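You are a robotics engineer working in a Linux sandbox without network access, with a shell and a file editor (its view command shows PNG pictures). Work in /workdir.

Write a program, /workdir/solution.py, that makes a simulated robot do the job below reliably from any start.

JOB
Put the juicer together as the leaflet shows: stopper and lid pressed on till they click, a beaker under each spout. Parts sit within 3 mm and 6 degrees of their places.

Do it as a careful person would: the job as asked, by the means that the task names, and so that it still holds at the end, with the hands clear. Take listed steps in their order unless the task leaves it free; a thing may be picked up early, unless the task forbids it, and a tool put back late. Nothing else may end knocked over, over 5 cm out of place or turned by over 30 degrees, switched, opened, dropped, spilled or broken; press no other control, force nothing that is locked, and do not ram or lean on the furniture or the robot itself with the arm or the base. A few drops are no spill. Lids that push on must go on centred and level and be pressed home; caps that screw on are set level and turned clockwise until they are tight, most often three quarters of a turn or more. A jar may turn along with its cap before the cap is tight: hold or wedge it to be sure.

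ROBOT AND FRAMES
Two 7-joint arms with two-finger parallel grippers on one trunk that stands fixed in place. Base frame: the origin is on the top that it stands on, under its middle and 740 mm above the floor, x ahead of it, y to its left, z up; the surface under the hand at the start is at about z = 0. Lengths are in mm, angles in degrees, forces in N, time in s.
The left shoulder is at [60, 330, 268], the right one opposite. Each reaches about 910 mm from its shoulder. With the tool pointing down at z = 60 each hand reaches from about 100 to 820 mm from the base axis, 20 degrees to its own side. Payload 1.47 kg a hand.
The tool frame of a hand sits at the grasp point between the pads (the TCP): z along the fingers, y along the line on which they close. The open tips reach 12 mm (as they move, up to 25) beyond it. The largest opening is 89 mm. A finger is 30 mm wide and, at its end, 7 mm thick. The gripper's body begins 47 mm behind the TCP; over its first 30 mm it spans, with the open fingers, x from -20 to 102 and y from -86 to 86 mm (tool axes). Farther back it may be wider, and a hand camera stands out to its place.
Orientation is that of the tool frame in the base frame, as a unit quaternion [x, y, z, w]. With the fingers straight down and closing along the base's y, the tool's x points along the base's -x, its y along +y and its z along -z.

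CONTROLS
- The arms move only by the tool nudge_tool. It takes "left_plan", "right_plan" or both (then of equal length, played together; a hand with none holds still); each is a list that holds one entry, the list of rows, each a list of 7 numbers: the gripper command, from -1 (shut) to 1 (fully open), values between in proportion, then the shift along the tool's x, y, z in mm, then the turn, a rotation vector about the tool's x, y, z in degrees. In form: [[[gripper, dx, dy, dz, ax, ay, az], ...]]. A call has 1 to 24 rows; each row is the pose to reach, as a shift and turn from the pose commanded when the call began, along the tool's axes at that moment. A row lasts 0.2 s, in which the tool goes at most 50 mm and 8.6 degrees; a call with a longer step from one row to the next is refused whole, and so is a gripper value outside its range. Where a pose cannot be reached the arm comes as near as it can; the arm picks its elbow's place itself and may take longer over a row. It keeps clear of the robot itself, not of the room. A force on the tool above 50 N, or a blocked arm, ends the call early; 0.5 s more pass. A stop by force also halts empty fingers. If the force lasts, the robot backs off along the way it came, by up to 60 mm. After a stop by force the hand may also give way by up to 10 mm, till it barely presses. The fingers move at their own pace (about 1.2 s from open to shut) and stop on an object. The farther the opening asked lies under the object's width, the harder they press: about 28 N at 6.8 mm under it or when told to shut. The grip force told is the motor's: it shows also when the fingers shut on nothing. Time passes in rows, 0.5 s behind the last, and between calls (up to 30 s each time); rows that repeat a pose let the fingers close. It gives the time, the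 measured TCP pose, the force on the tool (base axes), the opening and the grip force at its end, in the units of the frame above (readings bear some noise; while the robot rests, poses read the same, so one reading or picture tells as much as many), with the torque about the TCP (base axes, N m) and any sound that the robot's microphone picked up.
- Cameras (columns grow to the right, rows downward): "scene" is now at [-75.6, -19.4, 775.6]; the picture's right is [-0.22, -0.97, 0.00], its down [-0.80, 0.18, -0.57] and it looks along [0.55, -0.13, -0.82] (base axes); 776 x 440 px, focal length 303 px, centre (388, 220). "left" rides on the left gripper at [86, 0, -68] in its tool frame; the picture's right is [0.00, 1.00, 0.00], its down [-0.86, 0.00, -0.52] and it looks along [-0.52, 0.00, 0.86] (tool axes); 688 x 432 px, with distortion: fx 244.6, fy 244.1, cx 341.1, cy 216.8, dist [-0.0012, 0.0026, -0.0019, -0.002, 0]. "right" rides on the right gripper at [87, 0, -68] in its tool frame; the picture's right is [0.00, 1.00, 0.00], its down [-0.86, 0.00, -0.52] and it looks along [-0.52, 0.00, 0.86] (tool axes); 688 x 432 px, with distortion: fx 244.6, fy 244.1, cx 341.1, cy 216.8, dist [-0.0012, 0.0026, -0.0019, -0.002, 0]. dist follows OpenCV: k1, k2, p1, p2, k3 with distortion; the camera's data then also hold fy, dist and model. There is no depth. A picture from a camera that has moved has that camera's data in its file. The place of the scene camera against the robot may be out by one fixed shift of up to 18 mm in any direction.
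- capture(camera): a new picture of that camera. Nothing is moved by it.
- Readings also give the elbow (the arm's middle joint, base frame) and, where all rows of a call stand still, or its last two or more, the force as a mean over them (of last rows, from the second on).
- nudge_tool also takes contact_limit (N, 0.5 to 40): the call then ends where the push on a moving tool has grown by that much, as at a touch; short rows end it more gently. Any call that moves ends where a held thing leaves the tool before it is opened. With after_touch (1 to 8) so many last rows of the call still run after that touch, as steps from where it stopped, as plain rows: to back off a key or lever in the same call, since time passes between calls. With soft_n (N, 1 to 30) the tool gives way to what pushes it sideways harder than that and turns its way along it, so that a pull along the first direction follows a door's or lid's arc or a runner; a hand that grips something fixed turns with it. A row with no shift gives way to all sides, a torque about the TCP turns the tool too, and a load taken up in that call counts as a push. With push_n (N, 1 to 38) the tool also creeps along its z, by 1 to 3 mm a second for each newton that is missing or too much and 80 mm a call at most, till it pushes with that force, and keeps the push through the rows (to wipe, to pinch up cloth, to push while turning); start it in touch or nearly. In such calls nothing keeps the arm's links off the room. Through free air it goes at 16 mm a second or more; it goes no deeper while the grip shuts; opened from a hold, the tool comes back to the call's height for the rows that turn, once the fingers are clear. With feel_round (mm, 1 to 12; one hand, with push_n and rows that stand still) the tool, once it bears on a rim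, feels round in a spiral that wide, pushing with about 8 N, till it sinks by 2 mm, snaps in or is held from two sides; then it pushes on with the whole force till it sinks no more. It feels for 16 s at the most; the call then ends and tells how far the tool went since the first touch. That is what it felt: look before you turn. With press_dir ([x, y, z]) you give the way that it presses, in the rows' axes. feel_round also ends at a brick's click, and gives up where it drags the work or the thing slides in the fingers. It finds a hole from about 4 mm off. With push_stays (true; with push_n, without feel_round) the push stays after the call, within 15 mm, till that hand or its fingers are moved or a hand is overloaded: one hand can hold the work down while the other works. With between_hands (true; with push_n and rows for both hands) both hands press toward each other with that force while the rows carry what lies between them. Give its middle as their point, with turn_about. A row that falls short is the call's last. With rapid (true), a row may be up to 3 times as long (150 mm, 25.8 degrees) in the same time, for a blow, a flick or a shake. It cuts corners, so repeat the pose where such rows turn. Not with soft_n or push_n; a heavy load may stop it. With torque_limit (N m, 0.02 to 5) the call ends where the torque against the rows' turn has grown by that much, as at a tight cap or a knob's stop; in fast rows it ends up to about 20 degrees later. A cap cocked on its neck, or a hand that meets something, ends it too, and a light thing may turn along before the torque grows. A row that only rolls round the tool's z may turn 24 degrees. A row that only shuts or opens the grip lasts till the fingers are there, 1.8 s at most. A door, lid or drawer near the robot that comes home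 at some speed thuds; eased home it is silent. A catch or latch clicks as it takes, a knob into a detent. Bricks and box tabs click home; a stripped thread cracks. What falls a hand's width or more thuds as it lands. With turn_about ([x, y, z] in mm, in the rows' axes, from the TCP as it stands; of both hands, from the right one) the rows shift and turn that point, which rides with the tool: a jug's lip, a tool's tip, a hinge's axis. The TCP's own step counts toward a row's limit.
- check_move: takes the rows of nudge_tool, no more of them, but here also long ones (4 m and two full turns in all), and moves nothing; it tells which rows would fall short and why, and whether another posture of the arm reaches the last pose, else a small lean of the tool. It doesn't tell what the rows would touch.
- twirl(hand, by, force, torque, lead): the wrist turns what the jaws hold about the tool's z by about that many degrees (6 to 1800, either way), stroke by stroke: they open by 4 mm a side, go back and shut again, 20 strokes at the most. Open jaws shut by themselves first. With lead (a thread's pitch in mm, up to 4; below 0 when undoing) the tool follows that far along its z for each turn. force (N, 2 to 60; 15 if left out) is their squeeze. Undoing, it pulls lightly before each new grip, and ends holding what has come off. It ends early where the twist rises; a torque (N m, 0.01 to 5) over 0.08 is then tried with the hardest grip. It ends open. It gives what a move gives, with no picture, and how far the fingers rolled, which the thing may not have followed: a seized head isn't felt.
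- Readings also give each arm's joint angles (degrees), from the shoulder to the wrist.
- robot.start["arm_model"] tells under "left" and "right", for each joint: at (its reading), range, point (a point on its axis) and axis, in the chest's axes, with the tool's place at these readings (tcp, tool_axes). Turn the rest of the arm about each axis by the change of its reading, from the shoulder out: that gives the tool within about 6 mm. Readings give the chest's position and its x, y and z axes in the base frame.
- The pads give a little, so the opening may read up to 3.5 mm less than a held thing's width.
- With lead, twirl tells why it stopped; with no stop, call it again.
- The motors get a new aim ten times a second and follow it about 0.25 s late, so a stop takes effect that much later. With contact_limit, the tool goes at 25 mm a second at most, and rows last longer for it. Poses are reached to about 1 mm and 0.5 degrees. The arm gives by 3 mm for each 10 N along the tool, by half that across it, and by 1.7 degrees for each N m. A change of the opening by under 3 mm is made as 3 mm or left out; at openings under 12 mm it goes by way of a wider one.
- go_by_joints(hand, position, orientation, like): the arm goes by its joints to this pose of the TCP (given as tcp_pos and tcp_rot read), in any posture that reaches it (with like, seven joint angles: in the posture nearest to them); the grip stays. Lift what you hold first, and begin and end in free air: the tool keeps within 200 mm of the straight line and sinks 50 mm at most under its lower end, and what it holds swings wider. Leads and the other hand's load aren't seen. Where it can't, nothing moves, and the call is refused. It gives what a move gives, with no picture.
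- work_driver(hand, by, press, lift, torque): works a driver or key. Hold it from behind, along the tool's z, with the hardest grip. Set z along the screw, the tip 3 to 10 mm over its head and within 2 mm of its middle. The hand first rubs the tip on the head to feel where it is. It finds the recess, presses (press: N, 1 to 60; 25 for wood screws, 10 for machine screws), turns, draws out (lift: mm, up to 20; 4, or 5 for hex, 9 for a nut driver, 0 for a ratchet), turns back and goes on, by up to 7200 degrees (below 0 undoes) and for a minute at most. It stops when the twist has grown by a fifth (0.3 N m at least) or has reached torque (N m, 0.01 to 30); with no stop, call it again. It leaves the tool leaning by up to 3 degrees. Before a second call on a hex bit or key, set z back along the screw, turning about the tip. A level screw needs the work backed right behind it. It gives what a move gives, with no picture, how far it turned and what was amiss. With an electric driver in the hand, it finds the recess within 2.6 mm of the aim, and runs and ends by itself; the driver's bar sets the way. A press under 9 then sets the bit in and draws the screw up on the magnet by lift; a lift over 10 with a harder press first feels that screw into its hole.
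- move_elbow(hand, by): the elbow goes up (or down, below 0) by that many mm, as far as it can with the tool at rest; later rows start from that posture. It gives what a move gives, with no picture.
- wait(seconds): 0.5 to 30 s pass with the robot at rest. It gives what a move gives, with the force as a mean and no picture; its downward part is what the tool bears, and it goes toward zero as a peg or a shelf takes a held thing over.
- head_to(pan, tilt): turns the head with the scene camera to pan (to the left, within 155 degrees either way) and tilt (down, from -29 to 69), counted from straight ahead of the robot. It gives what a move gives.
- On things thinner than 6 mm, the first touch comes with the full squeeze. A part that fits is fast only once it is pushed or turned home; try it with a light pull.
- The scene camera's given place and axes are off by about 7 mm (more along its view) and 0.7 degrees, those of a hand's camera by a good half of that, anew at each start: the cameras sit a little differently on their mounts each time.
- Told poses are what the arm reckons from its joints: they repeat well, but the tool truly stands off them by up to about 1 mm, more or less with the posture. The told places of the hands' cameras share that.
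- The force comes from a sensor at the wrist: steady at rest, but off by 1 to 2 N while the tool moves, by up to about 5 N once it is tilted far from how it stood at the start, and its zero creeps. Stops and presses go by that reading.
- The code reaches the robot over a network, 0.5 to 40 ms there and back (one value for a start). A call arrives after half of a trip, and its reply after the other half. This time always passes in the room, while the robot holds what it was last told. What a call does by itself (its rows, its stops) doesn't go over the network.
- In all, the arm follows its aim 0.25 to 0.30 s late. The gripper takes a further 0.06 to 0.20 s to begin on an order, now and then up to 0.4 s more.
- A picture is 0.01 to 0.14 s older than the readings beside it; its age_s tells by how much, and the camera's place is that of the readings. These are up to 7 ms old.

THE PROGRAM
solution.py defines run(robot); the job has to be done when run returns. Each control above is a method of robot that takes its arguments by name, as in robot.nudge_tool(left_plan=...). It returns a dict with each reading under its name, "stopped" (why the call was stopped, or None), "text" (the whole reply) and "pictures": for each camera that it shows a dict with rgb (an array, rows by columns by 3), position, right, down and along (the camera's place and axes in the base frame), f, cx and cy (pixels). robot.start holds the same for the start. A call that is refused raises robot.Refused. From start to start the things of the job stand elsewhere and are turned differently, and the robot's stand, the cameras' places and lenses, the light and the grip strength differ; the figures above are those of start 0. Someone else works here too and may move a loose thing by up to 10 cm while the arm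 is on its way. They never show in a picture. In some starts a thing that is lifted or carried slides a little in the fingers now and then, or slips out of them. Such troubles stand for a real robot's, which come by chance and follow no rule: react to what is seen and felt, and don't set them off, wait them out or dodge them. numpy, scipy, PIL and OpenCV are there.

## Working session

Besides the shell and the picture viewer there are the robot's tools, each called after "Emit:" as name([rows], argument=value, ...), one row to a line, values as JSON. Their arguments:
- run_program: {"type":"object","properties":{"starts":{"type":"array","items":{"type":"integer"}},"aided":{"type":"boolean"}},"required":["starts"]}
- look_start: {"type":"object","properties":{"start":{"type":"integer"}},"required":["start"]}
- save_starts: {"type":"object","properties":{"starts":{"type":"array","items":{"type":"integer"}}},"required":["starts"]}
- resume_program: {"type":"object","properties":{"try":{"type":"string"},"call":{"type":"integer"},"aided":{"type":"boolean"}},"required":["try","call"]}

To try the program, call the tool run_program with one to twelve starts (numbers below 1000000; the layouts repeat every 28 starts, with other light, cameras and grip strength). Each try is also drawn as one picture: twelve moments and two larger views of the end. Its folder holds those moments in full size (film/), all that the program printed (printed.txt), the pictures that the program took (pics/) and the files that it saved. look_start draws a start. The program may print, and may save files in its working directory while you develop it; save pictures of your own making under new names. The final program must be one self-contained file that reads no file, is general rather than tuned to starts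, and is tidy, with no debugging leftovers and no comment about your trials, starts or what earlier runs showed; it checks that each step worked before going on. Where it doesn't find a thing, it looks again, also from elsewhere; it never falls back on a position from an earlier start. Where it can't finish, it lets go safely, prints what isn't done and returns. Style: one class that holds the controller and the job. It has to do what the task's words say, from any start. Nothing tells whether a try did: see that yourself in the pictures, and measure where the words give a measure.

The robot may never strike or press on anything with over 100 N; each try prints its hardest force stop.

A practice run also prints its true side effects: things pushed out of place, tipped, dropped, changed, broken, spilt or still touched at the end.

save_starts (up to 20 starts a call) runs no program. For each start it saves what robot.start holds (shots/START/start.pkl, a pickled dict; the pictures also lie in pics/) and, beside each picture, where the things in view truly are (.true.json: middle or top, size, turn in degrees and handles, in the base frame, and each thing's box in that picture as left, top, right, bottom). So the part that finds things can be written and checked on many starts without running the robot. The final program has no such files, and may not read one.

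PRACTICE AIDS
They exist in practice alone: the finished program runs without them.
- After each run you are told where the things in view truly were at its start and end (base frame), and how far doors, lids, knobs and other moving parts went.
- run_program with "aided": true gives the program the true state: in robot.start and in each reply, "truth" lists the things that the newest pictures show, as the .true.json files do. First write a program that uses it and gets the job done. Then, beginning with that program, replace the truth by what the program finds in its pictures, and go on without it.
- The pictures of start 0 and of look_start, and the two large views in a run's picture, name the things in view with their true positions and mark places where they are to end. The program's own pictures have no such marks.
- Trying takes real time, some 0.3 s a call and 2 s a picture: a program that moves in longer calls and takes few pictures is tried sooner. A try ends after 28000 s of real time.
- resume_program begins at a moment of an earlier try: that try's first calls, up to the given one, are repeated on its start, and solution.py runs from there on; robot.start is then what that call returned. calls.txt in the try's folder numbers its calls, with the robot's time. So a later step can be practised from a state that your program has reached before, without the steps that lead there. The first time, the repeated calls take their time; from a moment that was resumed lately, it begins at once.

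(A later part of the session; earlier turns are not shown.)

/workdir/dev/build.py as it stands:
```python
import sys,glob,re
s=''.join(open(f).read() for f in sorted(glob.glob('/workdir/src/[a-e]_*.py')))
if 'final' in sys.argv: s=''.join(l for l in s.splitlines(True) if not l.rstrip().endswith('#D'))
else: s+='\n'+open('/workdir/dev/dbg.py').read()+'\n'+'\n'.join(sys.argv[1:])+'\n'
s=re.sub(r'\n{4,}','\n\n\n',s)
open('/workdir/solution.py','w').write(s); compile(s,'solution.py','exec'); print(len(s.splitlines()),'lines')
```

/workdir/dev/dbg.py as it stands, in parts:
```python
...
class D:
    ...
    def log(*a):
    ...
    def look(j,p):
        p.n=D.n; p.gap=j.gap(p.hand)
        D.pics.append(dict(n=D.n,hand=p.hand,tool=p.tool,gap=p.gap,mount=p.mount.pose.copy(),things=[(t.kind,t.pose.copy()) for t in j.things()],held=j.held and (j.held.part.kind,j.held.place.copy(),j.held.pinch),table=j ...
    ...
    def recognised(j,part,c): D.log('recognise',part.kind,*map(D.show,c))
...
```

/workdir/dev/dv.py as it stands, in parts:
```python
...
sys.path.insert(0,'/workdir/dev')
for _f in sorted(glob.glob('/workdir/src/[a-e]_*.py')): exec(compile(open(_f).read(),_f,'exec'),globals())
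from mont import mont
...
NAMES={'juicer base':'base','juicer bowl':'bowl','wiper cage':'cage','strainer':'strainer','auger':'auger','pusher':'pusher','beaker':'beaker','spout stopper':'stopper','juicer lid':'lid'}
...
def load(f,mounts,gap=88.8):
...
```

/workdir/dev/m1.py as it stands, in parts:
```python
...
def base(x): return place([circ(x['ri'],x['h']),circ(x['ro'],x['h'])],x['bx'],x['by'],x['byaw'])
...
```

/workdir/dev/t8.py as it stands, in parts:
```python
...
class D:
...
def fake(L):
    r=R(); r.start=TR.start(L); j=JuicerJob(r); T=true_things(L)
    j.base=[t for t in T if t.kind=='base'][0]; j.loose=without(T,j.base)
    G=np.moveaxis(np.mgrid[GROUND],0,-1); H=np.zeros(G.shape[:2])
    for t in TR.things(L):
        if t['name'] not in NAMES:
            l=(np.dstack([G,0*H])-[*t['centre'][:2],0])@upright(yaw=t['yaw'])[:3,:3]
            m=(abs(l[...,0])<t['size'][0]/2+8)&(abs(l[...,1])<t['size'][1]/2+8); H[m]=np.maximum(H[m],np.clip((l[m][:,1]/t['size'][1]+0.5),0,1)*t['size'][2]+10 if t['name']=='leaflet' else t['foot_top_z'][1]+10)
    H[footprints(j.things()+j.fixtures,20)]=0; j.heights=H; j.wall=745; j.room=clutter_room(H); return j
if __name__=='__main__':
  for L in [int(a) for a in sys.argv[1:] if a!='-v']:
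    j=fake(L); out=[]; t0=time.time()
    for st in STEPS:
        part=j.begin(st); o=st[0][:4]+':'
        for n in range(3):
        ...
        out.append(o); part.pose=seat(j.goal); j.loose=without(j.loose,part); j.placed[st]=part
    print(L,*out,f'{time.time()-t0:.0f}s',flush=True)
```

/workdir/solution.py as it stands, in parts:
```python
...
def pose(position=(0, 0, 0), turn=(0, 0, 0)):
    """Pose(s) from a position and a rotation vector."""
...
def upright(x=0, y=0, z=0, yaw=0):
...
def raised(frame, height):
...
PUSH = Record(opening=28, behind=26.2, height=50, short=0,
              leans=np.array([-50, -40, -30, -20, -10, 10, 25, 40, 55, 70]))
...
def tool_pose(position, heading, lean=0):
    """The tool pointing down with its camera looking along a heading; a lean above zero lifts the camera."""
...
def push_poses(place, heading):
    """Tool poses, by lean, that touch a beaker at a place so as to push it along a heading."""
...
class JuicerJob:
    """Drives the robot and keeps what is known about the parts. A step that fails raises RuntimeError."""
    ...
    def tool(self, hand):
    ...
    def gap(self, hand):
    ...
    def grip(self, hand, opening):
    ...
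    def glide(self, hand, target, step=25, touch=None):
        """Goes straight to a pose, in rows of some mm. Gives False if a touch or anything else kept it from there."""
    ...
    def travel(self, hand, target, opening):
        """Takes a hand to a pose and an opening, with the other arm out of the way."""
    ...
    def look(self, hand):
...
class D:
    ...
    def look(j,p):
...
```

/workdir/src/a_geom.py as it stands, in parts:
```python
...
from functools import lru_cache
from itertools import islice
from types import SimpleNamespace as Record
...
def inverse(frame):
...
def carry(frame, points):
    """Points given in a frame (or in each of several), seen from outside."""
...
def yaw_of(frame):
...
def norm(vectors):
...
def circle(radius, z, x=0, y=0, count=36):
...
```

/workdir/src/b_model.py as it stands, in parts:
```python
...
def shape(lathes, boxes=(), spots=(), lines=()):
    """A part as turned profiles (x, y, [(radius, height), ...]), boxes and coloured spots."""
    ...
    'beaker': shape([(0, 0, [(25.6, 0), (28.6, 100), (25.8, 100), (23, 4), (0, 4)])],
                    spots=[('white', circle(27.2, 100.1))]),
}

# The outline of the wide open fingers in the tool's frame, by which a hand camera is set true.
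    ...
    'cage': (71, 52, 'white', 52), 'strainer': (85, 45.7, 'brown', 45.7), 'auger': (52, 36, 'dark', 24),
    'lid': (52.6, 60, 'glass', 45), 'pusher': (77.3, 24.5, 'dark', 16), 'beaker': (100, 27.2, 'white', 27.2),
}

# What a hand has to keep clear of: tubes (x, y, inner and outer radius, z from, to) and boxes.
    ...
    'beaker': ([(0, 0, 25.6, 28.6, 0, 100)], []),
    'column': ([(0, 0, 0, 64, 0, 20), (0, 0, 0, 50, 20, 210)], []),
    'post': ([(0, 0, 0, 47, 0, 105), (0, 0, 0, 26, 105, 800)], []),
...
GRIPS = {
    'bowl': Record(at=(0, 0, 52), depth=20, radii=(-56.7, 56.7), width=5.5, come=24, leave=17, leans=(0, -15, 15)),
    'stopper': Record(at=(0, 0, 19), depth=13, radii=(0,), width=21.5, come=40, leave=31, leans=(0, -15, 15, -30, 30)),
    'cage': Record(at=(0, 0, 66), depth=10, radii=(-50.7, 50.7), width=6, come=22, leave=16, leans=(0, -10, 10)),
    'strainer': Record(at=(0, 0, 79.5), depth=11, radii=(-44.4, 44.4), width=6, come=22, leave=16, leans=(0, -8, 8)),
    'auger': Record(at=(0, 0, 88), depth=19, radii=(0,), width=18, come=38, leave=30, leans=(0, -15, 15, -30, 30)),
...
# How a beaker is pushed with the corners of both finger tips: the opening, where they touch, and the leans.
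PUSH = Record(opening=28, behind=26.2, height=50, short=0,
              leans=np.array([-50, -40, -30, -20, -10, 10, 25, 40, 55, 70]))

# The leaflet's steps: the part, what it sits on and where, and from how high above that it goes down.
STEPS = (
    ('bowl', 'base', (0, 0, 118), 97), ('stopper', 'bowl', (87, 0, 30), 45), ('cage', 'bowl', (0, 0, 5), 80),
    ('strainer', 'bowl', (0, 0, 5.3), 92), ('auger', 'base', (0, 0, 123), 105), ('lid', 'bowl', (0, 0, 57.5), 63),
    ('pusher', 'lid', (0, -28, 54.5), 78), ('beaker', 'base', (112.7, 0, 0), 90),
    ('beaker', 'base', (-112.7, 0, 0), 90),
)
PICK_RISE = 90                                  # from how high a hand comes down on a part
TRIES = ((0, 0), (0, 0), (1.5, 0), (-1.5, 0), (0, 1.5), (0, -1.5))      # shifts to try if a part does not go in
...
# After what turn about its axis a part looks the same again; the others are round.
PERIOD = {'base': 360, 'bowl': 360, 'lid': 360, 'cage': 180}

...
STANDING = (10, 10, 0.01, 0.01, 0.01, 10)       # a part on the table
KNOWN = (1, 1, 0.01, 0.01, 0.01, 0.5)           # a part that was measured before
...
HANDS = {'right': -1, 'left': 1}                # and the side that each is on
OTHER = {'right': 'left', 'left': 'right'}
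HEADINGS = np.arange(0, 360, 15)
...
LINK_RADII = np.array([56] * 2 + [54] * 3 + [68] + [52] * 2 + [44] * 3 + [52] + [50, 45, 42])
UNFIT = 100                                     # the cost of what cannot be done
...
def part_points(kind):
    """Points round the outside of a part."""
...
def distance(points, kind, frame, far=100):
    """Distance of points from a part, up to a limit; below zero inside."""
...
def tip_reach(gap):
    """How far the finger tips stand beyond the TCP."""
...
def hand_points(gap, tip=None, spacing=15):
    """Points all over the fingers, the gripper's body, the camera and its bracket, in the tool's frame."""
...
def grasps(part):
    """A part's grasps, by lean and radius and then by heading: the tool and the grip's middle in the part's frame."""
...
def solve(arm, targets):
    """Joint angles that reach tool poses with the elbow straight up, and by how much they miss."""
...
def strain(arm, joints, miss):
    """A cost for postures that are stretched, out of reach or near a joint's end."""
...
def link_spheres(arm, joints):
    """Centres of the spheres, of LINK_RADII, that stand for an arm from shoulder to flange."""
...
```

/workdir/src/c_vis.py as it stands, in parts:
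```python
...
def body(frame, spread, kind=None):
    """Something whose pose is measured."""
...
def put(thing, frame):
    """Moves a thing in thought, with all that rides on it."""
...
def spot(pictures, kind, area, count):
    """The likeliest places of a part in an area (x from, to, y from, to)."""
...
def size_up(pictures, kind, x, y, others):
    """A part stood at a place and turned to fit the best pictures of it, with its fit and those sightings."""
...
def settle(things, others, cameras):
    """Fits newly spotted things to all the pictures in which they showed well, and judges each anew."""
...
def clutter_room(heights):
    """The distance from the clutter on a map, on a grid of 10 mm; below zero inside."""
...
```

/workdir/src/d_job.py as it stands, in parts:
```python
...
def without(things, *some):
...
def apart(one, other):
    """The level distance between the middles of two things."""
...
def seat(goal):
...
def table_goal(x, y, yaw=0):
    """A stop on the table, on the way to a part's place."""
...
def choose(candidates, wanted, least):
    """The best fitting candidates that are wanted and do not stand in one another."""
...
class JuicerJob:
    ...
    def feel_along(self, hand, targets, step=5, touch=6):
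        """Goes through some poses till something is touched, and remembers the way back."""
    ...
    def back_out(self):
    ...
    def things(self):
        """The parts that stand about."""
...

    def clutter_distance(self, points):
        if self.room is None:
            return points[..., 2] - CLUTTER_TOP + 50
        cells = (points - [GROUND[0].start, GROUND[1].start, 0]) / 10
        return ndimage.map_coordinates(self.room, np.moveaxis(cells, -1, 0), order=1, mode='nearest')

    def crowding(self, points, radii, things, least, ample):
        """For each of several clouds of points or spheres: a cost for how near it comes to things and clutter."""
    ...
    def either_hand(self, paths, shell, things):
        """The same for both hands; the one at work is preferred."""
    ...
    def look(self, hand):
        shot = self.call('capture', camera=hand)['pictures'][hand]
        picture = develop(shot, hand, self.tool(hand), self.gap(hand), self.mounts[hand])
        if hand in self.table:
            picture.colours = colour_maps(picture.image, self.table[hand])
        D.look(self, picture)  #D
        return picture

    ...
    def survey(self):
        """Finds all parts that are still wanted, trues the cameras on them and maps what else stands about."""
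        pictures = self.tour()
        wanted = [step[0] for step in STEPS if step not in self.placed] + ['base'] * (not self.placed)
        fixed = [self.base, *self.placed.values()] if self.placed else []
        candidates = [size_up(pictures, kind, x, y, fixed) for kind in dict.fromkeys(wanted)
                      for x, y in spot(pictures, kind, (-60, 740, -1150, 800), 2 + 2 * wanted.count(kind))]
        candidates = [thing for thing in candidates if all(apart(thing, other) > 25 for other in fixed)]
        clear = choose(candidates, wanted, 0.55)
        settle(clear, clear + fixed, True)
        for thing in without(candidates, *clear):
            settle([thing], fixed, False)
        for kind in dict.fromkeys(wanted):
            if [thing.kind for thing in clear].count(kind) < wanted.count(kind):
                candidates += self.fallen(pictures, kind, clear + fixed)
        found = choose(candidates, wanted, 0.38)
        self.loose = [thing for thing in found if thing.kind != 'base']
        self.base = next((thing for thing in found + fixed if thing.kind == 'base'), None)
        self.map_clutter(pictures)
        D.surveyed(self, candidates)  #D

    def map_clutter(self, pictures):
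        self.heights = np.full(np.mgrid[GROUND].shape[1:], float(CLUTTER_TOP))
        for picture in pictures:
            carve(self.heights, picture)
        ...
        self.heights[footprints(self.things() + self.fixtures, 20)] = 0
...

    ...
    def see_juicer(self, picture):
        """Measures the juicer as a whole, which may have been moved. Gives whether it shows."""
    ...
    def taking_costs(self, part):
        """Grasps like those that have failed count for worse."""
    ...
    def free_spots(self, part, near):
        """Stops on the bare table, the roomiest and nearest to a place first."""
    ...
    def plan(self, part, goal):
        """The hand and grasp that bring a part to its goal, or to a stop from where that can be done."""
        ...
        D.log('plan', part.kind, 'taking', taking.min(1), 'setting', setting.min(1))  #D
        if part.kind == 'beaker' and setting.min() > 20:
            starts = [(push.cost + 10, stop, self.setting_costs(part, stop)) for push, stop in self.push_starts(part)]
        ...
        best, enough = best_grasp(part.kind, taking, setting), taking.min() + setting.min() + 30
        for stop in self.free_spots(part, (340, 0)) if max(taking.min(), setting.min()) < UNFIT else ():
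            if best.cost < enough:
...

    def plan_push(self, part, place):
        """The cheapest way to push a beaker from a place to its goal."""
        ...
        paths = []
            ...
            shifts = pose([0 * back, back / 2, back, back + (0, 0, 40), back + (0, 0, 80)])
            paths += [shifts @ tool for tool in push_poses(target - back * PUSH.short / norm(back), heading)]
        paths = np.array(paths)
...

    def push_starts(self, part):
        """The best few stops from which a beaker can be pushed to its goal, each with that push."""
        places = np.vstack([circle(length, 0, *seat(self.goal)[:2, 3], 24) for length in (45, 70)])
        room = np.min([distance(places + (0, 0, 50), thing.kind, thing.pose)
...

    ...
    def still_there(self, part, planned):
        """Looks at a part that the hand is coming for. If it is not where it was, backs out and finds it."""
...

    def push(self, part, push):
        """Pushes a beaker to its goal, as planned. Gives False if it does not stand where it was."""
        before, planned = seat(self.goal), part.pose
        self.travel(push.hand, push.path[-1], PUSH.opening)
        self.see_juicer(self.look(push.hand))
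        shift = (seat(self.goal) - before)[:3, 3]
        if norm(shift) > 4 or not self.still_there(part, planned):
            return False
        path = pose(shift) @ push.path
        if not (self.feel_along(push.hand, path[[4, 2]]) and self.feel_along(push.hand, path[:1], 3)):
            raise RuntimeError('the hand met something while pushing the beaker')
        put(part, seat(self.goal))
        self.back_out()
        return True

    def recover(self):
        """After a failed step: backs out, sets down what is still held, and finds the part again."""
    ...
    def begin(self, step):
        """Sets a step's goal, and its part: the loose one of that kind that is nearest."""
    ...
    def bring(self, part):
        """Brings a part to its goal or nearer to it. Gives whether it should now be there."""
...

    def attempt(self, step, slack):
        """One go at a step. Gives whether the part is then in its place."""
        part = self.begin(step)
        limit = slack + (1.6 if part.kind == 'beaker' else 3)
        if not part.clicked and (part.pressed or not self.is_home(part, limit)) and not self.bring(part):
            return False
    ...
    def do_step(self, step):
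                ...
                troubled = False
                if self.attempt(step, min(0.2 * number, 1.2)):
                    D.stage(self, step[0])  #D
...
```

View /workdir/pics/a.png

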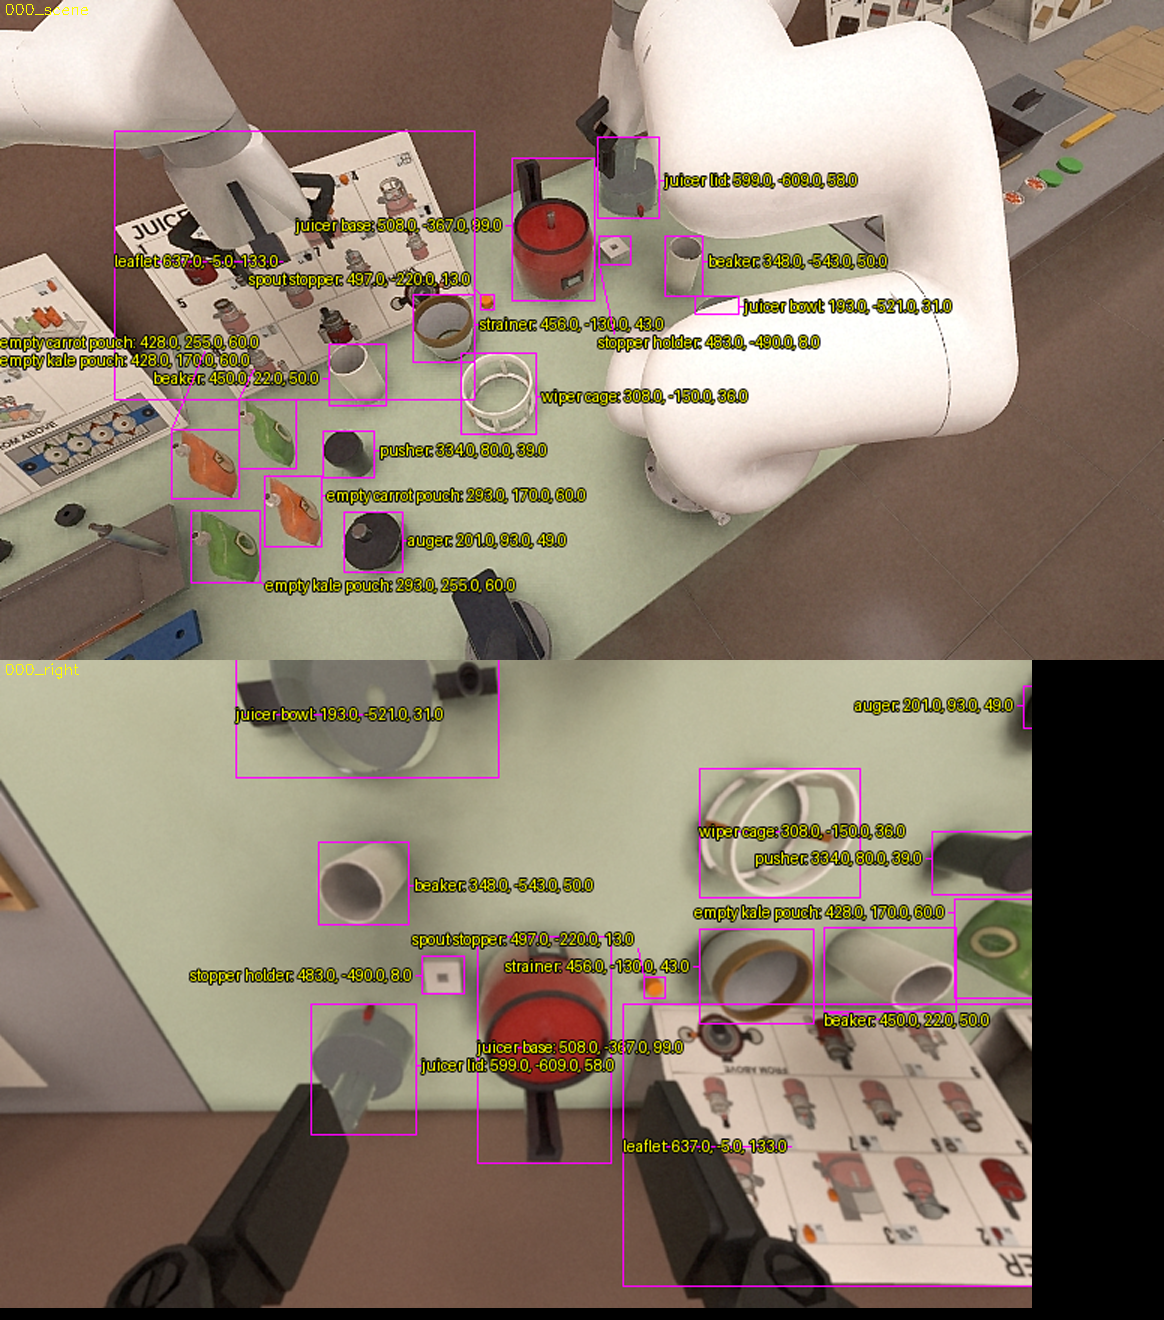

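```bash
cd /workdir; cp solution.py /tmp/keep.py; cat > dev/exp_push.py <<'E'
def run(robot):
    j=JuicerJob(robot); h='right'
    F=lambda tag:print(tag,j.tool(h)[:3,3],j.reading[h+'_contact_force'],j.reading[h+'_ft_torque'],j.reading['stopped'],j.gap(h))
    # beaker V push
    T=push_poses(np.array([348.,-543]),180+0)[list(PUSH.leans).index(-20)]
    T=push_poses(np.array([348.,-543]),90)[list(PUSH.leans).index(-20)]
    j.travel(h,pose((0,-14,250))@T,28); j.glide(h,pose((0,-14,0))@T,8,6); F('behind beaker')
    j.glide(h,pose((3,60,0))@T,3,6); F('pushed (to 351,-483)'); j.glide(h,pose((3,45,0))@T,10); j.look(h); j.glide(h,pose((3,45,150))@T,20)
    # holder: push towards -x from x=530
    T=tool_pose((535,-490,5+25),90)
    j.travel(h,raised(T,270),0); j.glide(h,raised(T,30),8,6); j.glide(h,T,3,4); F('beside holder')
    for k in range(4): j.glide(h,pose((-12*(k+1),0,0))@T,2,12); F('holder')
    j.glide(h,T,10); j.glide(h,raised(T,270),20); j.look(h)
    # base: grip the tower, try to lift and turn
    B=upright(502.6,-366.7,0,-93); T=B@tool_pose((0,77,185+15),-90)
    j.travel(h,raised(T,110),60); j.glide(h,raised(T,-12),5,6); F('at tower'); j.grip(h,0); F('gripped')
    P=j.aim[h]
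    for k in range(5): j.glide(h,raised(P,3*(k+1)),2); F('lift')
    j.glide(h,P,3); F('down'); j.grip(h,60); j.glide(h,raised(P,120),20)
E
python3 dev/build.py "$(cat dev/exp_push.py)"
```

```text
1767 lines
```

Emit:
run_program(starts=[22])

```text
start 22: the program crashed; ended at 28 s after 10 calls; force stops 0; side effects: none; picture: runs/013_start22/film.png
truly, at the start (base frame, mm): juicer base middle [508.0, -367.0, 99.0], turned -93.0 degrees; juicer bowl middle [193.0, -521.0, 31.0], turned 95.0 degrees; wiper cage middle [308.0, -150.0, 36.0], turned -95.0 degrees; strainer middle [456.0, -130.0, 43.0], turned 100.0 degrees; auger middle [201.0, 93.0, 49.0], turned 172.0 degrees; pusher middle [334.0, 80.0, 39.0], turned -48.0 degrees; beaker middle [450.0, 22.0, 50.0], turned -92.0 degrees; beaker middle [348.0, -543.0, 50.0], turned -43.0 degrees; spout stopper middle [497.0, -220.0, 13.0], turned -138.0 degrees; juicer lid middle [599.0, -609.0, 58.0], turned 77.0 degrees; leaflet middle [637.0, -5.0, 133.0], turned -92.0 degrees; empty kale pouch middle [428.0, 170.0, 60.0], turned 0.0 degrees; empty carrot pouch middle [293.0, 170.0, 60.0], turned 0.0 degrees; empty carrot pouch middle [428.0, 255.0, 60.0], turned 0.0 degrees; stopper holder middle [483.0, -490.0, 8.0], turned -90.0 degrees; empty kale pouch middle [293.0, 255.0, 60.0], turned 0.0 degrees
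truly, at the end (base frame, mm): juicer base middle [508.0, -367.0, 99.0], turned -93.0 degrees; juicer bowl middle [193.0, -521.0, 31.0], turned 95.0 degrees; wiper cage middle [308.0, -150.0, 36.0], turned -95.0 degrees; strainer middle [456.0, -130.0, 43.0], turned 100.0 degrees; auger middle [201.0, 93.0, 49.0], turned 172.0 degrees; pusher middle [334.0, 80.0, 39.0], turned -48.0 degrees; beaker middle [450.0, 22.0, 50.0], turned -92.0 degrees; beaker middle [351.0, -483.0, 50.0], turned -40.0 degrees; spout stopper middle [497.0, -220.0, 13.0], turned -138.0 degrees; juicer lid middle [599.0, -609.0, 58.0], turned 77.0 degrees; stopper holder middle [483.0, -490.0, 8.0], turned -90.0 degrees
behind beaker [ 347.7 -602.1   66.3] [0.4, 0.4, 0.2] [-0.06, 0.06, 0.02] None 27.5
pushed (to 351,-483) [ 350.6 -527.9   66.3] [0.1, 0.3, 0.1] [-0.08, 0.01, -0.01] None 28.1
Traceback (most recent call last):
  File "solution.py", line 1756, in run
    j.glide(h,pose((3,60,0))@T,3,6); F('pushed (to 351,-483)'); j.glide(h,pose((3,45,0))@T,10); j.look(h); j.glide(h,pose((3,45,150))@T,20)
                                                                                                ~~~~~~^^^
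  File "solution.py", line 1156, in look
    picture = develop(shot, hand, self.tool(hand), self.gap(hand), self.mounts[hand])
                                  ~~~~~~~~~^^^^^^
  File "solution.py", line 971, in tool
    return pose(self.reading[hand + '_tcp_pos'],
                ~~~~~~~~~~~~^^^^^^^^^^^^^^^^^^^
KeyError: 'right_tcp_pos'
```

```bash
cd /workdir; sed -i "s/shot = self.call('capture', camera=hand)/shot = self.robot.capture(camera=hand)/" src/d_job.py; sed -i "s/        p.n=D.n; p.gap/        D.n+=1; p.n=D.n; p.gap/" dev/dbg.py; python3 dev/build.py "$(cat dev/exp_push.py)"
```

```text
1767 lines
```

Emit:
run_program(starts=[22])

```text
start 22: the program ran to its end; ended at 84 s after 37 calls; force stops 0; side effects: none; picture: runs/014_start22/film.png
truly, at the start (base frame, mm): juicer base middle [508.0, -367.0, 99.0], turned -93.0 degrees; juicer bowl middle [193.0, -521.0, 31.0], turned 95.0 degrees; wiper cage middle [308.0, -150.0, 36.0], turned -95.0 degrees; strainer middle [456.0, -130.0, 43.0], turned 100.0 degrees; auger middle [201.0, 93.0, 49.0], turned 172.0 degrees; pusher middle [334.0, 80.0, 39.0], turned -48.0 degrees; beaker middle [450.0, 22.0, 50.0], turned -92.0 degrees; beaker middle [348.0, -543.0, 50.0], turned -43.0 degrees; spout stopper middle [497.0, -220.0, 13.0], turned -138.0 degrees; juicer lid middle [599.0, -609.0, 58.0], turned 77.0 degrees; leaflet middle [637.0, -5.0, 133.0], turned -92.0 degrees; empty kale pouch middle [428.0, 170.0, 60.0], turned 0.0 degrees; empty carrot pouch middle [293.0, 170.0, 60.0], turned 0.0 degrees; empty carrot pouch middle [428.0, 255.0, 60.0], turned 0.0 degrees; stopper holder middle [483.0, -490.0, 8.0], turned -90.0 degrees; empty kale pouch middle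 [293.0, 255.0, 60.0], turned 0.0 degrees
truly, at the end (base frame, mm): juicer base middle [512.0, -367.0, 99.0], turned -93.0 degrees; juicer bowl middle [193.0, -521.0, 31.0], turned 95.0 degrees; wiper cage middle [308.0, -150.0, 36.0], turned -95.0 degrees; strainer middle [456.0, -130.0, 43.0], turned 100.0 degrees; auger middle [201.0, 93.0, 49.0], turned 172.0 degrees; pusher middle [334.0, 80.0, 39.0], turned -48.0 degrees; beaker middle [450.0, 22.0, 50.0], turned -92.0 degrees; beaker middle [351.0, -484.0, 50.0], turned -40.0 degrees; spout stopper middle [497.0, -220.0, 13.0], turned -138.0 degrees; juicer lid middle [599.0, -609.0, 58.0], turned 77.0 degrees; stopper holder middle [451.0, -490.0, 8.0], turned -90.0 degrees; leaflet middle [637.0, -5.0, 133.0], turned -92.0 degrees
behind beaker [ 347.9 -601.9   66.5] [0.2, 0.4, 0.0] [-0.07, 0.03, 0.01] None 27.5
pushed (to 351,-483) [ 351.4 -528.4   66.3] [0.3, 0.3, 0.2] [-0.08, 0.04, 0.0] None 28.1
beside holder [ 535.1 -489.8   30.4] [0.2, 0.5, 0.0] [-0.07, 0.02, 0.0] None 0.0
holder [ 523.7 -490.    30.1] [-0.1, 0.3, 0.1] [-0.05, -0.02, 0.0] None 0.0
holder [ 511.5 -490.1   30.2] [0.5, -0.1, -0.1] [0.01, 0.03, 0.0] None 0.0
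holder [ 499.  -490.3   29.7] [0.2, 0.3, 0.1] [-0.03, 0.0, -0.01] None 0.0
holder [ 487.2 -490.3   30.9] [0.2, 0.1, 0.0] [-0.02, 0.0, 0.0] None 0.0
at tower [ 579.8 -370.7  188.2] [-0.1, 0.5, 0.6] [-0.09, -0.02, 0.0] None 60.0
gripped [ 579.6 -371.6  187.9] [0.1, -2.1, 0.5] [0.33, 0.05, 0.03] None 33.9
lift [ 579.8 -370.6  188.3] [2.9, -0.5, -3.3] [-0.55, 0.01, -0.24] None 33.9
lift [ 578.9 -370.2  188.6] [0.3, -0.2, -10.2] [0.05, -0.22, 0.07] None 33.9
lift [ 577.9 -370.8  189.7] [-2.5, 1.4, -14.5] [-0.12, -0.16, -0.05] None 33.9
lift [ 576.6 -370.9  190.7] [-3.8, 0.9, -17.0] [-0.09, -0.1, -0.11] None 33.9
lift [ 576.5 -370.6  193.7] [-3.9, 0.6, -17.9] [-0.16, -0.13, -0.03] None 33.9
down [ 581.8 -371.   190. ] [2.8, 0.7, -3.9] [0.01, 0.18, -0.07] None 33.9
```

```bash
cd /workdir/dev; export OMP_NUM_THREADS=1
cat > t13.py <<'E'
from t8 import *
def rooms(j,hand,tools,shell,things):
    """per tool pose: dict of rooms"""
    arm=j.arms[hand]; q,m=solve(arm,tools); st=strain(arm,q,m); P=carry(tools,shell); S=link_spheres(arm,q)[:,5:]; Rr=LINK_RADII[5:]
    R={'reach':np.where(st<UNFIT,50,-50)}
    for tag,p,r in (('h',P,0),('a',S,Rr)):
        R[tag+'.clut']=(j.clutter_distance(p)-r).min(1)+8
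        for t in things: R[tag+'.'+t.kind+str(int(t.pose[1,3]))]=(distance(p,t.kind,t.pose,150)-r).min(1)-(1 if tag=='h' else 6)
        o=j.arms[OTHER[hand]]
        for n,v in (('tab',p[...,2]-2),('wall',j.wall-4-p[...,0]),('sh',norm(p-arm.points[1])-106),('post',distance(p,'post',pose(),200)-6),('col',distance(p,'column',arm.foot,200)-18),('ocol',distance(p,'column',o.foot,200)-50),('oarm',np.min([norm(p-c)-x-50 for c,x in zip(o.waiting,LINK_RADII)],0))):
            R[tag+'.'+n]=(v-r).min(1)
    return R
def why(j,tools,shell,things,label=lambda i:i,top=2):
    for hand in HANDS:
        R=rooms(j,hand,tools,shell,things); M=np.array(list(R.values())); w=M.min(0)
        for i in np.argsort(-w)[:top]: print('    ',hand,label(i),{k:round(float(v[i])) for k,v in R.items() if v[i]<15})
def upto(L,n):
    j=fake(L)
    for st in STEPS[:n]:
        part=j.begin(st); part.pose=seat(j.goal); j.loose=without(j.loose,part); j.placed[st]=part
    return j,j.begin(STEPS[n])
def why_grasp(j,part,frame,opening):
    o=grasps(part); g=GRIPS[part.kind]; print('  ',part.kind,frame[:3,3])
    why(j,frame@o.tools,hand_points(opening,tip_reach(g.width)),without(j.things(),part),lambda i:(o.leans[i],int(yaw_of(frame@o.pinches[i]))))
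def why_push(j,part):
    t=seat(j.goal)[:3,3]; T=np.concatenate([push_poses(t,h) for h in HEADINGS]); print('   push to',t)
    why(j,T,hand_points(PUSH.opening),without(j.things(),part),lambda i:(HEADINGS[i//10],PUSH.leans[i%10]),3)
if __name__=='__main__':
    j,p=upto(25,8); why_grasp(j,p,p.pose,74); print([(t['name'],t['centre']) for t in TR.things(25) if t['centre'][1]>380])
    j,p=upto(8,8); why_push(j,p); why_grasp(j,p,seat(j.goal),68)
    j,p=upto(0,7); why_push(j,p); why_grasp(j,p,seat(j.goal),68)
    for L in (22,25):
        j,p=upto(L,1); why_grasp(j,p,p.pose,40); j.placed={}; why_grasp(j,p,p.pose,40)
E
python3 t13.py
```

```text
   beaker [467. 441.   0.]
     right (-60, 30) {'h.clut': 6, 'a.lid45': 0, 'a.pusher41': -5}
     right (60, -149) {'h.clut': 6, 'a.lid45': 0, 'a.pusher41': -5}
     left (-15, 30) {'h.clut': -1, 'a.clut': 1}
     left (15, -149) {'h.clut': -1, 'a.clut': 1}
[('auger', [201.0, 439.0, 49.0]), ('pusher', [379.0, 410.0, 39.0]), ('beaker', [467.0, 441.0, 50.0]), ('empty kale pouch', [428.0, 520.0, 60.0]), ('empty carrot pouch', [428.0, 605.0, 60.0]), ('empty carrot pouch', [293.0, 520.0, 60.0]), ('empty kale pouch', [293.0, 605.0, 60.0]), ('leaflet', [635.0, 395.0, 133.0])]
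   push to [144. 193.   0.]
     right (45, -20) {'h.bowl138': 8, 'h.post': 7, 'a.post': 12}
     right (45, -10) {'h.base138': 10, 'h.bowl138': 2, 'h.oarm': 10, 'a.post': 12}
     right (60, 25) {'h.base138': 2, 'h.bowl138': 1, 'a.post': 11}
     left (60, -20) {'h.base138': -1, 'h.bowl138': 7, 'h.lid138': 14, 'h.post': 7, 'a.post': 0}
     left (75, -30) {'h.base138': -7, 'h.bowl138': 3, 'h.cage138': 9, 'h.lid138': 10, 'a.tab': 3}
     left (75, 10) {'h.base138': -10, 'h.bowl138': -3, 'h.cage138': -2, 'h.strainer138': 8, 'h.auger138': 14, 'h.lid138': -5, 'a.base138': 12, 'a.bowl138': 12, 'a.lid138': 4, 'a.sh': 5}
   beaker [144. 193.   0.]
     right (-30, 46) {'h.base138': -6, 'h.bowl138': -3, 'h.cage138': -3, 'h.strainer138': 8, 'h.auger138': 14, 'h.lid138': 7, 'h.ocol': -6, 'h.oarm': 13}
     right (30, -134) {'h.base138': -6, 'h.bowl138': -3, 'h.cage138': -3, 'h.strainer138': 8, 'h.auger138': 14, 'h.lid138': 7, 'h.ocol': -6, 'h.oarm': -7}
     left (-30, 60) {'h.base138': -7, 'h.bowl138': -5, 'h.cage138': -3, 'h.strainer138': -7, 'h.auger138': -1, 'h.lid138': -1}
     left (-45, 76) {'h.base138': -10, 'h.bowl138': -3, 'h.cage138': -3, 'h.strainer138': -13, 'h.auger138': -7, 'h.lid138': -3}
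   push to [560. -35.   0.]
     right (330, -30) {'h.clut': 12}
     right (345, 55) {'h.clut': 10, 'h.base-142': 13}
     right (330, -20) {'h.clut': 15, 'h.base-142': 14, 'h.bowl-142': 9, 'h.stopper-59': 9}
     left (300, -10) {'h.clut': 1, 'h.bowl-142': 2, 'h.stopper-59': 1, 'a.clut': -26, 'a.base-142': 6, 'a.bowl-142': -26, 'a.stopper-59': -9}
     left (300, 10) {'h.clut': 1, 'h.bowl-142': -5, 'h.stopper-59': -7, 'h.cage-142': 8, 'h.lid-142': 1, 'a.clut': -26, 'a.base-142': 6, 'a.bowl-142': -26, 'a.stopper-59': -9}
     left (345, -20) {'h.base-142': -3, 'h.bowl-142': 3, 'h.stopper-59': 3, 'h.lid-142': 12, 'a.clut': -18, 'a.base-142': -33, 'a.bowl-142': 0, 'a.tab': -18}
   beaker [560. -35.   0.]
     right (-15, -107) {'h.clut': 3, 'h.bowl-142': 3, 'h.stopper-59': 7, 'h.lid-142': 13}
     right (-15, -92) {'h.clut': -1, 'h.bowl-142': 3, 'h.stopper-59': 7, 'h.lid-142': 10}
     left (0, -2) {'h.clut': 10, 'h.base-142': -9, 'h.bowl-142': -5, 'h.stopper-59': -1, 'h.cage-142': -2, 'h.strainer-142': -10, 'h.auger-142': -4, 'h.lid-142': -4, 'a.lid-142': 3, 'a.wall': -11}
     left (0, 148) {'h.clut': -1, 'h.base-142': -9, 'h.bowl-142': -5, 'h.stopper-59': -1, 'h.cage-142': -2, 'h.strainer-142': -10, 'h.auger-142': -4, 'h.lid-142': -4, 'a.lid-142': 3, 'a.wall': -11}
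   stopper [ 497. -220.    0.]
     right (-15, -62) {'h.clut': 7, 'h.bowl-366': 2, 'h.strainer-130': 0, 'h.tab': 7}
     right (-15, -48) {'h.clut': 6, 'h.bowl-366': 3, 'h.strainer-130': -1, 'h.tab': 7}
     left (15, 42) {'h.clut': 11, 'h.bowl-366': 1, 'h.strainer-130': -2, 'h.tab': 7, 'a.clut': 9, 'a.wall': 14}
     left (15, 57) {'h.clut': 7, 'h.base-366': 1, 'h.bowl-366': 0, 'h.strainer-130': -2, 'h.tab': 7, 'a.clut': -5}
   stopper [ 497. -220.    0.]
     right (0, -62) {'h.clut': 7, 'h.base-366': 13, 'h.strainer-130': 14, 'h.tab': 10}
     right (0, -78) {'h.clut': 7, 'h.base-366': 14, 'h.strainer-130': 11, 'h.tab': 10}
     left (15, 42) {'h.clut': 11, 'h.strainer-130': -2, 'h.tab': 7, 'a.clut': 9, 'a.wall': 14}
     left (15, 57) {'h.clut': 7, 'h.base-366': 1, 'h.strainer-130': -2, 'h.tab': 7, 'a.clut': -5}
   stopper [325. 166.   0.]
     right (-30, -81) {'h.bowl45': 9, 'h.strainer270': -2, 'h.tab': 4}
     right (-30, -51) {'h.bowl45': 0, 'h.strainer270': -2, 'h.tab': 4, 'a.oarm': -3}
     left (-15, 174) {'h.base45': -19, 'h.bowl45': -10, 'h.strainer270': -1, 'h.tab': 7, 'a.base45': -3, 'a.bowl45': 9, 'a.tab': -23}
     left (-30, 174) {'h.base45': -19, 'h.bowl45': -5, 'h.strainer270': -3, 'h.tab': 4, 'a.tab': -24}
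   stopper [325. 166.   0.]
     right (-15, -36) {'h.base45': 6, 'h.strainer270': 6, 'h.tab': 7}
     right (15, 144) {'h.base45': 3, 'h.strainer270': 6, 'h.tab': 7}
     left (-15, 174) {'h.base45': -19, 'h.strainer270': -1, 'h.tab': 7, 'a.base45': -3, 'a.tab': -23}
     left (-30, 174) {'h.base45': -19, 'h.strainer270': -3, 'h.tab': 4, 'a.tab': -24}
```

```bash
cd /workdir; cat > dev/ed.py <<'E'
A,B,C,J=('/workdir/src/'+f for f in ('a_geom.py','b_model.py','c_vis.py','d_job.py'))
def sub(f,a,b):
    s=open(f).read(); assert s.count(a)==1,(f,a,s.count(a)); open(f,'w').write(s.replace(a,b))
def cut(f,a,z,b):
    s=open(f).read(); assert s.count(a)==1,(f,a,s.count(a)); i=s.index(a); k=s.index(z,i+1); open(f,'w').write(s[:i]+b+s[k:])
E
PYTHONPATH=dev python3 - <<'E'
from ed import *
sub(B,"""                    spots=[('white', circle(27.2, 100.1))]),
}""","""                    spots=[('white', circle(27.2, 100.1))]),
    'holder': shape([], [(-22.5, 22.5, -22.5, 22.5, 0, 16)], [('white', circle(16, 16.1, count=12))]),
}""")
sub(B,"""'beaker': (100, 27.2, 'white', 27.2),
""","""'beaker': (100, 27.2, 'white', 27.2),
    'holder': (16, 24, 'white', 16),
""")
sub(B,"""    'column': (""","""    'holder': ([], [(-22.5, 22.5, -22.5, 22.5, 0, 16)]),
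    'column': (""")
sub(B,"'cage': 180}","'cage': 180, 'holder': 90}")
sub(B,"""PUSH = Record(opening=28, behind=26.2, height=50, short=0,
              leans=np.array([-50, -40, -30, -20, -10, 10, 25, 40, 55, 70]))
""","""PUSH = Record(opening=28, behind=26.2, height=50, leans=np.array([-50, -40, -30, -20, -10, 10, 25, 40, 55, 70]))
SHOVE = 42                                      # how far the stopper's holder may be pushed out of the way
""")
sub(J,"push_poses(target - back * PUSH.short / norm(back), heading)","push_poses(target, heading)")
# survey: holder
sub(J,"""        self.base = next((thing for thing in found + fixed if thing.kind == 'base'), None)
        self.map_clutter(pictures)
""","""        self.base = next((thing for thing in found + fixed if thing.kind == 'base'), None)
        if self.base:
            self.loose += self.holder_near(pictures)
        self.map_clutter(pictures)
""")
sub(J,"    def map_clutter(self, pictures):",'''    def holder_near(self, pictures):
        """The stopper's holder, in a list, if it stands near the place of a beaker."""
        candidates = [size_up(pictures, 'holder', *place, self.things()) for x, y in self.beaker_places()[:, :2, 3]
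                      for place in spot(pictures, 'holder', (x - 120, x + 120, y - 120, y + 120), 2)]
        for thing in candidates:
            settle([thing], self.things(), False)
        D.recognised(self, Record(kind='holder'), candidates)  #D
        return choose(candidates, ['holder'], 0.55)

    def map_clutter(self, pictures):''')
sub(J,"    def clutter_distance(self, points):",'''    def beaker_places(self):
        return self.base.pose @ pose([offset for kind, _, offset, _ in STEPS if kind == 'beaker'])

    def clutter_distance(self, points):''')
sub(J,"if part.kind == 'beaker' and setting.min() > 20:","if part.kind == 'beaker' and goal.final and setting.min() > 20:")
cut(J,"    def plan_push(self, part, place):","    def push_starts(self, part):",'''    def best_push(self, part, places, tools, opening):
        """The cheapest of some pushes, each given by the part's poses before and after and the tool's pose after."""
        others, shell = without(self.things(), part), hand_points(opening)
        back = places[:, 0, :3, 3] - places[:, 1, :3, 3]
        back *= 1 + 14 / norm(back)[:, None]
        paths = pose(np.stack([0 * back, back / 2, back, back + (0, 0, 40), back + (0, 0, 80)], 1)) @ tools[:, None]
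        cost = self.either_hand(paths, shell, others)
        for frames, poses, least in ((places[:, 1:], paths[:, :1], -4), (places[:, :1], paths[:, 2:], 4)):
            cost += UNFIT * (distance(carry(inverse(frames) @ poses, shell), part.kind, pose(), 10).min((1, 2)) < least)
        swept = carry(np.linspace(places[:, 0], places[:, 1], 4, axis=1), part_points(part.kind))
        cost += np.minimum(self.crowding(swept.reshape(len(tools), -1, 3), 0, others, 1, 8), UNFIT)
        side, best = np.unravel_index(cost.argmin(), cost.shape)
        return Record(cost=cost.min(), hand=list(HANDS)[side], path=paths[best], opening=opening, end=places[best, 1])

    def plan_push(self, part, place):
        """The way to push a beaker from a place to its goal. The fingers centre it if it stands a little aside."""
        target = seat(self.goal)[:3, 3]
        length, bearing = norm((target - place)[:2]), np.degrees(np.arctan2(*(target - place)[1::-1]))
        headings = [bearing + turn for turn in range(-45, 46, 15) if length * abs(np.sin(np.radians(turn))) < 2.5]
        places = [upright(*target[:2], 0, heading) @ upright(x=[-length - 0.1, 0]) for heading in headings]
        tools = [push_poses(target, heading) for heading in headings]
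        return self.best_push(part, np.repeat(places, len(PUSH.leans), 0), np.concatenate(tools), PUSH.opening)

    def plan_shove(self, holder):
        """The way to push the stopper's holder off the beakers' places with the shut fingers; None if it is off."""
        beakers = carry(self.beaker_places(), circle(26, 8, count=72)).reshape(-1, 3)
        if distance(beakers, 'holder', holder.pose).min() > 4:
            return None
        places, tools = [], []
        for start in holder.pose @ upright(yaw=np.arange(0, 360, 90)):
            clear = [end for end in start @ upright(x=np.arange(SHOVE, 0, -2))
                     if distance(beakers, 'holder', end).min() > 4]
            for end in clear[-8:][:1]:
                for heading, behind in ((0, 15), (90, 8), (180, 15), (270, 8)):
                    places.append([start, end])
                    tools.append(end @ tool_pose((-22.5 - behind, 0, 5 + tip_reach(0)), heading))
        return self.best_push(holder, np.array(places), np.array(tools), 0) if places else None

''')
cut(J,"    def push(self, part, push):","    def recover(self):",'''    def push(self, part, push):
        """Pushes a thing as planned. Gives False if it or the juicer does not stand where it was."""
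        before, planned = self.base.pose, part.pose
        self.travel(push.hand, push.path[-1], push.opening)
        self.see_juicer(self.look(push.hand))
        shift = self.base.pose @ inverse(before)
        if norm((shift @ push.end - push.end)[:3, 3]) > 4 or not self.still_there(part, planned):
            return False
        path = shift @ push.path
        if not (self.feel_along(push.hand, path[[4, 2]]) and self.feel_along(push.hand, path[:1], 3)):
            raise RuntimeError(f'the hand met something while pushing the {part.kind}')
        put(part, shift @ push.end)
        self.back_out()
        return True

''')
sub(J,"    def attempt(self, step, slack):",'''    def built_in(self, part):
        """Whether the juicer, as it will stand when a part is wanted, leaves a hand much less room for it."""
        loose, now, built = self.loose, self.taking_costs(part).min(), {'base': self.base}
        for kind, support, offset, _ in STEPS[:[step[0] for step in STEPS].index(part.kind)]:
            built[kind] = body(built[support].pose @ pose(offset), KNOWN, kind)
        self.loose = [thing for thing in loose if thing.kind not in built] + without(built.values(), self.base)
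        later = self.taking_costs(part).min()
        self.loose = loose
        D.log('built in', part.kind, round(now), round(later))  #D
        return now < min(later - 25, UNFIT)

    def make_room(self):
        """Moves one thing that would be in the juicer's way or be boxed in by it. Gives whether there was any."""
        for part in without(self.loose, self.part):
            push = part.kind == 'holder' and self.plan_shove(part)
            if push and push.cost < UNFIT:
                self.part, self.goal = part, table_goal(*push.end[:2, 3])
                self.push(part, push)
                return True
            if part.kind != 'holder' and apart(part, self.base) < 450 and self.built_in(part):
                for stop in self.free_spots(part, MIDDLE)[:1]:
                    self.part, self.goal = part, stop
                    self.bring(part)
                    return True
        return False

    def attempt(self, step, number):''')
sub(J,"""        limit = slack + (1.6 if part.kind == 'beaker' else 3)
""","""        if number < 5 and not self.placed and self.make_room():
            return False
        limit = min(0.2 * number, 1.2) + (1.5 if part.kind == 'beaker' else 3)
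""")
sub(J,"self.attempt(step, min(0.2 * number, 1.2))","self.attempt(step, number)")
sub(J,"self.free_spots(part, (340, 0))","self.free_spots(part, MIDDLE)")
sub(B,"PICK_RISE = 90  ","MIDDLE = (340, 0)                               # where both hands reach well\nPICK_RISE = 90  ")
sub(J,"for length in (45, 70)])","for length in (25, 45, 70)])")
E
cd dev; python3 - <<'E'
s=open('t8.py').read()
s=s.replace("        if t['name'] not in NAMES:","        if t['name']=='stopper holder': j.loose.append(body(upright(*t['centre'][:2],0,t['yaw']),STANDING,'holder'))\n        elif t['name'] not in NAMES:")
s=s.replace("j.room=clutter_room(H); return j","""j.room=clutter_room(H)
    real=[f for f in sorted(glob.glob('/workdir/runs/*/map1.pkl')) if int(f.split('start')[1].split('/')[0])%28==L]
    if real: j.heights,j.wall=pickle.load(open(real[-1],'rb'))[:2]; j.room=clutter_room(j.heights)
    j.real=bool(real); return j""")
s=s.replace("    for st in STEPS:\n","""    j.begin(STEPS[0])
    for p in without(j.loose,j.part):
        if p.kind=='holder':
            q=j.plan_shove(p)
            if q: out.append(f'SHOVE{q.hand[0]}{q.cost:.0f}{(q.end-p.pose)[:2,3]}'); p.pose=q.end
        elif apart(p,j.base)<450 and j.built_in(p):
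            stop=j.free_spots(p,MIDDLE)[0]; g,goal=j.plan(p,stop); out.append(f'EARLY {p.kind}{g.cost:.0f}{seat(goal)[:2,3]}'); p.pose=seat(goal)
    for st in STEPS:
""").replace("print(L,*out,","print(L,'R'*j.real,*out,")
open('t8.py','w').write(s)
E
export OMP_NUM_THREADS=1; (python3 t8.py 0 8 4 6 > /tmp/a.txt 2>&1 &  python3 t8.py 22 25 20 > /tmp/b.txt 2>&1; wait); cat /tmp/a.txt /tmp/b.txt
```

```text
0  SHOVEr7[-42.   0.] bowl:r1/-15 stop:r5/0 cage:r5/0 stra:r5/0 auge:r2/-15 lid:r0/0 push:r1/0 beak:XXXXX beak:r9/-30 16s
8  bowl:r0/0 stop:r5/0 cage:r5/0 stra:l21/8 auge:l13/-30 lid:l1/15 push:l8/-30 beak:l5/-30 beak:XXXXX 14s
4  bowl:r0/0 stop:r8/-15 cage:r5/0 stra:r5/0 auge:r1/-15 lid:r0/0 push:r2/-15 beak:r2/-30>PUSHr0 beak:r6/-30 23s
6  bowl:r0/0 stop:r5/0 cage:r5/0 stra:r5/0 auge:l9/15 lid:l0/-15 push:l4/15 beak:l30/-30 beak:r4/-30>PUSHr0 30s
22  EARLY stopper32[340. -20.] SHOVEr124[-42.   0.] bowl:r0/0 stop:r5/0 cage:r5/0 stra:r7/0 auge:r0/0 lid:r0/0 push:r2/-15 beak:r8/-30 beak:r0/0>PUSHr8 29s
25  EARLY beaker15[ 360. -140.] EARLY stopper13[480. -20.] bowl:r1/0 stop:r5/0 cage:r5/0 stra:r5/0 auge:l19/-30 lid:r2/0 push:l4/-15 beak:PUSHl1 beak:l11/-30 20s
20  bowl:r1/-15 stop:l7/0 cage:l5/0 stra:l5/0 auge:l1/-15 lid:r2/0 push:r2/-15 beak:PUSHr0 beak:r5/-30 23s
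```

```bash
cd /workdir; PYTHONPATH=dev python3 - <<'E'
from ed import *
sub(J,"""                for heading, behind in ((0, 15), (90, 8), (180, 15), (270, 8)):
                    places.append([start, end])
                    tools.append(end @ tool_pose((-22.5 - behind, 0, 5 + tip_reach(0)), heading))
""","""                for (heading, behind), lean in product(((0, 15), (90, 8), (180, 15), (270, 8)), (0, -15, 15)):
                    places.append([start, end])
                    tools.append(end @ tool_pose((-22.5 - behind, 0, 9), heading, lean) @ upright(z=-tip_reach(0)))
""")
sub(A,"import islice","import islice, product")
sub(J,"cost = self.either_hand(paths, shell, others)\n        for frames","cost = self.either_hand(paths, shell, others) + norm(back) / 20\n        for frames")
E
cd dev; OMP_NUM_THREADS=1 python3 t8.py 22; cd ..; python3 dev/build.py "STOPAFTER='stopper'"
```

```text
22  EARLY stopper32[340. -20.] SHOVEr11[-42.   0.] bowl:r0/0 stop:r5/0 cage:r5/0 stra:r7/0 auge:r0/0 lid:r0/0 push:r2/-15 beak:r8/-30 beak:r1/-15>PUSHr10 26s
1814 lines
```

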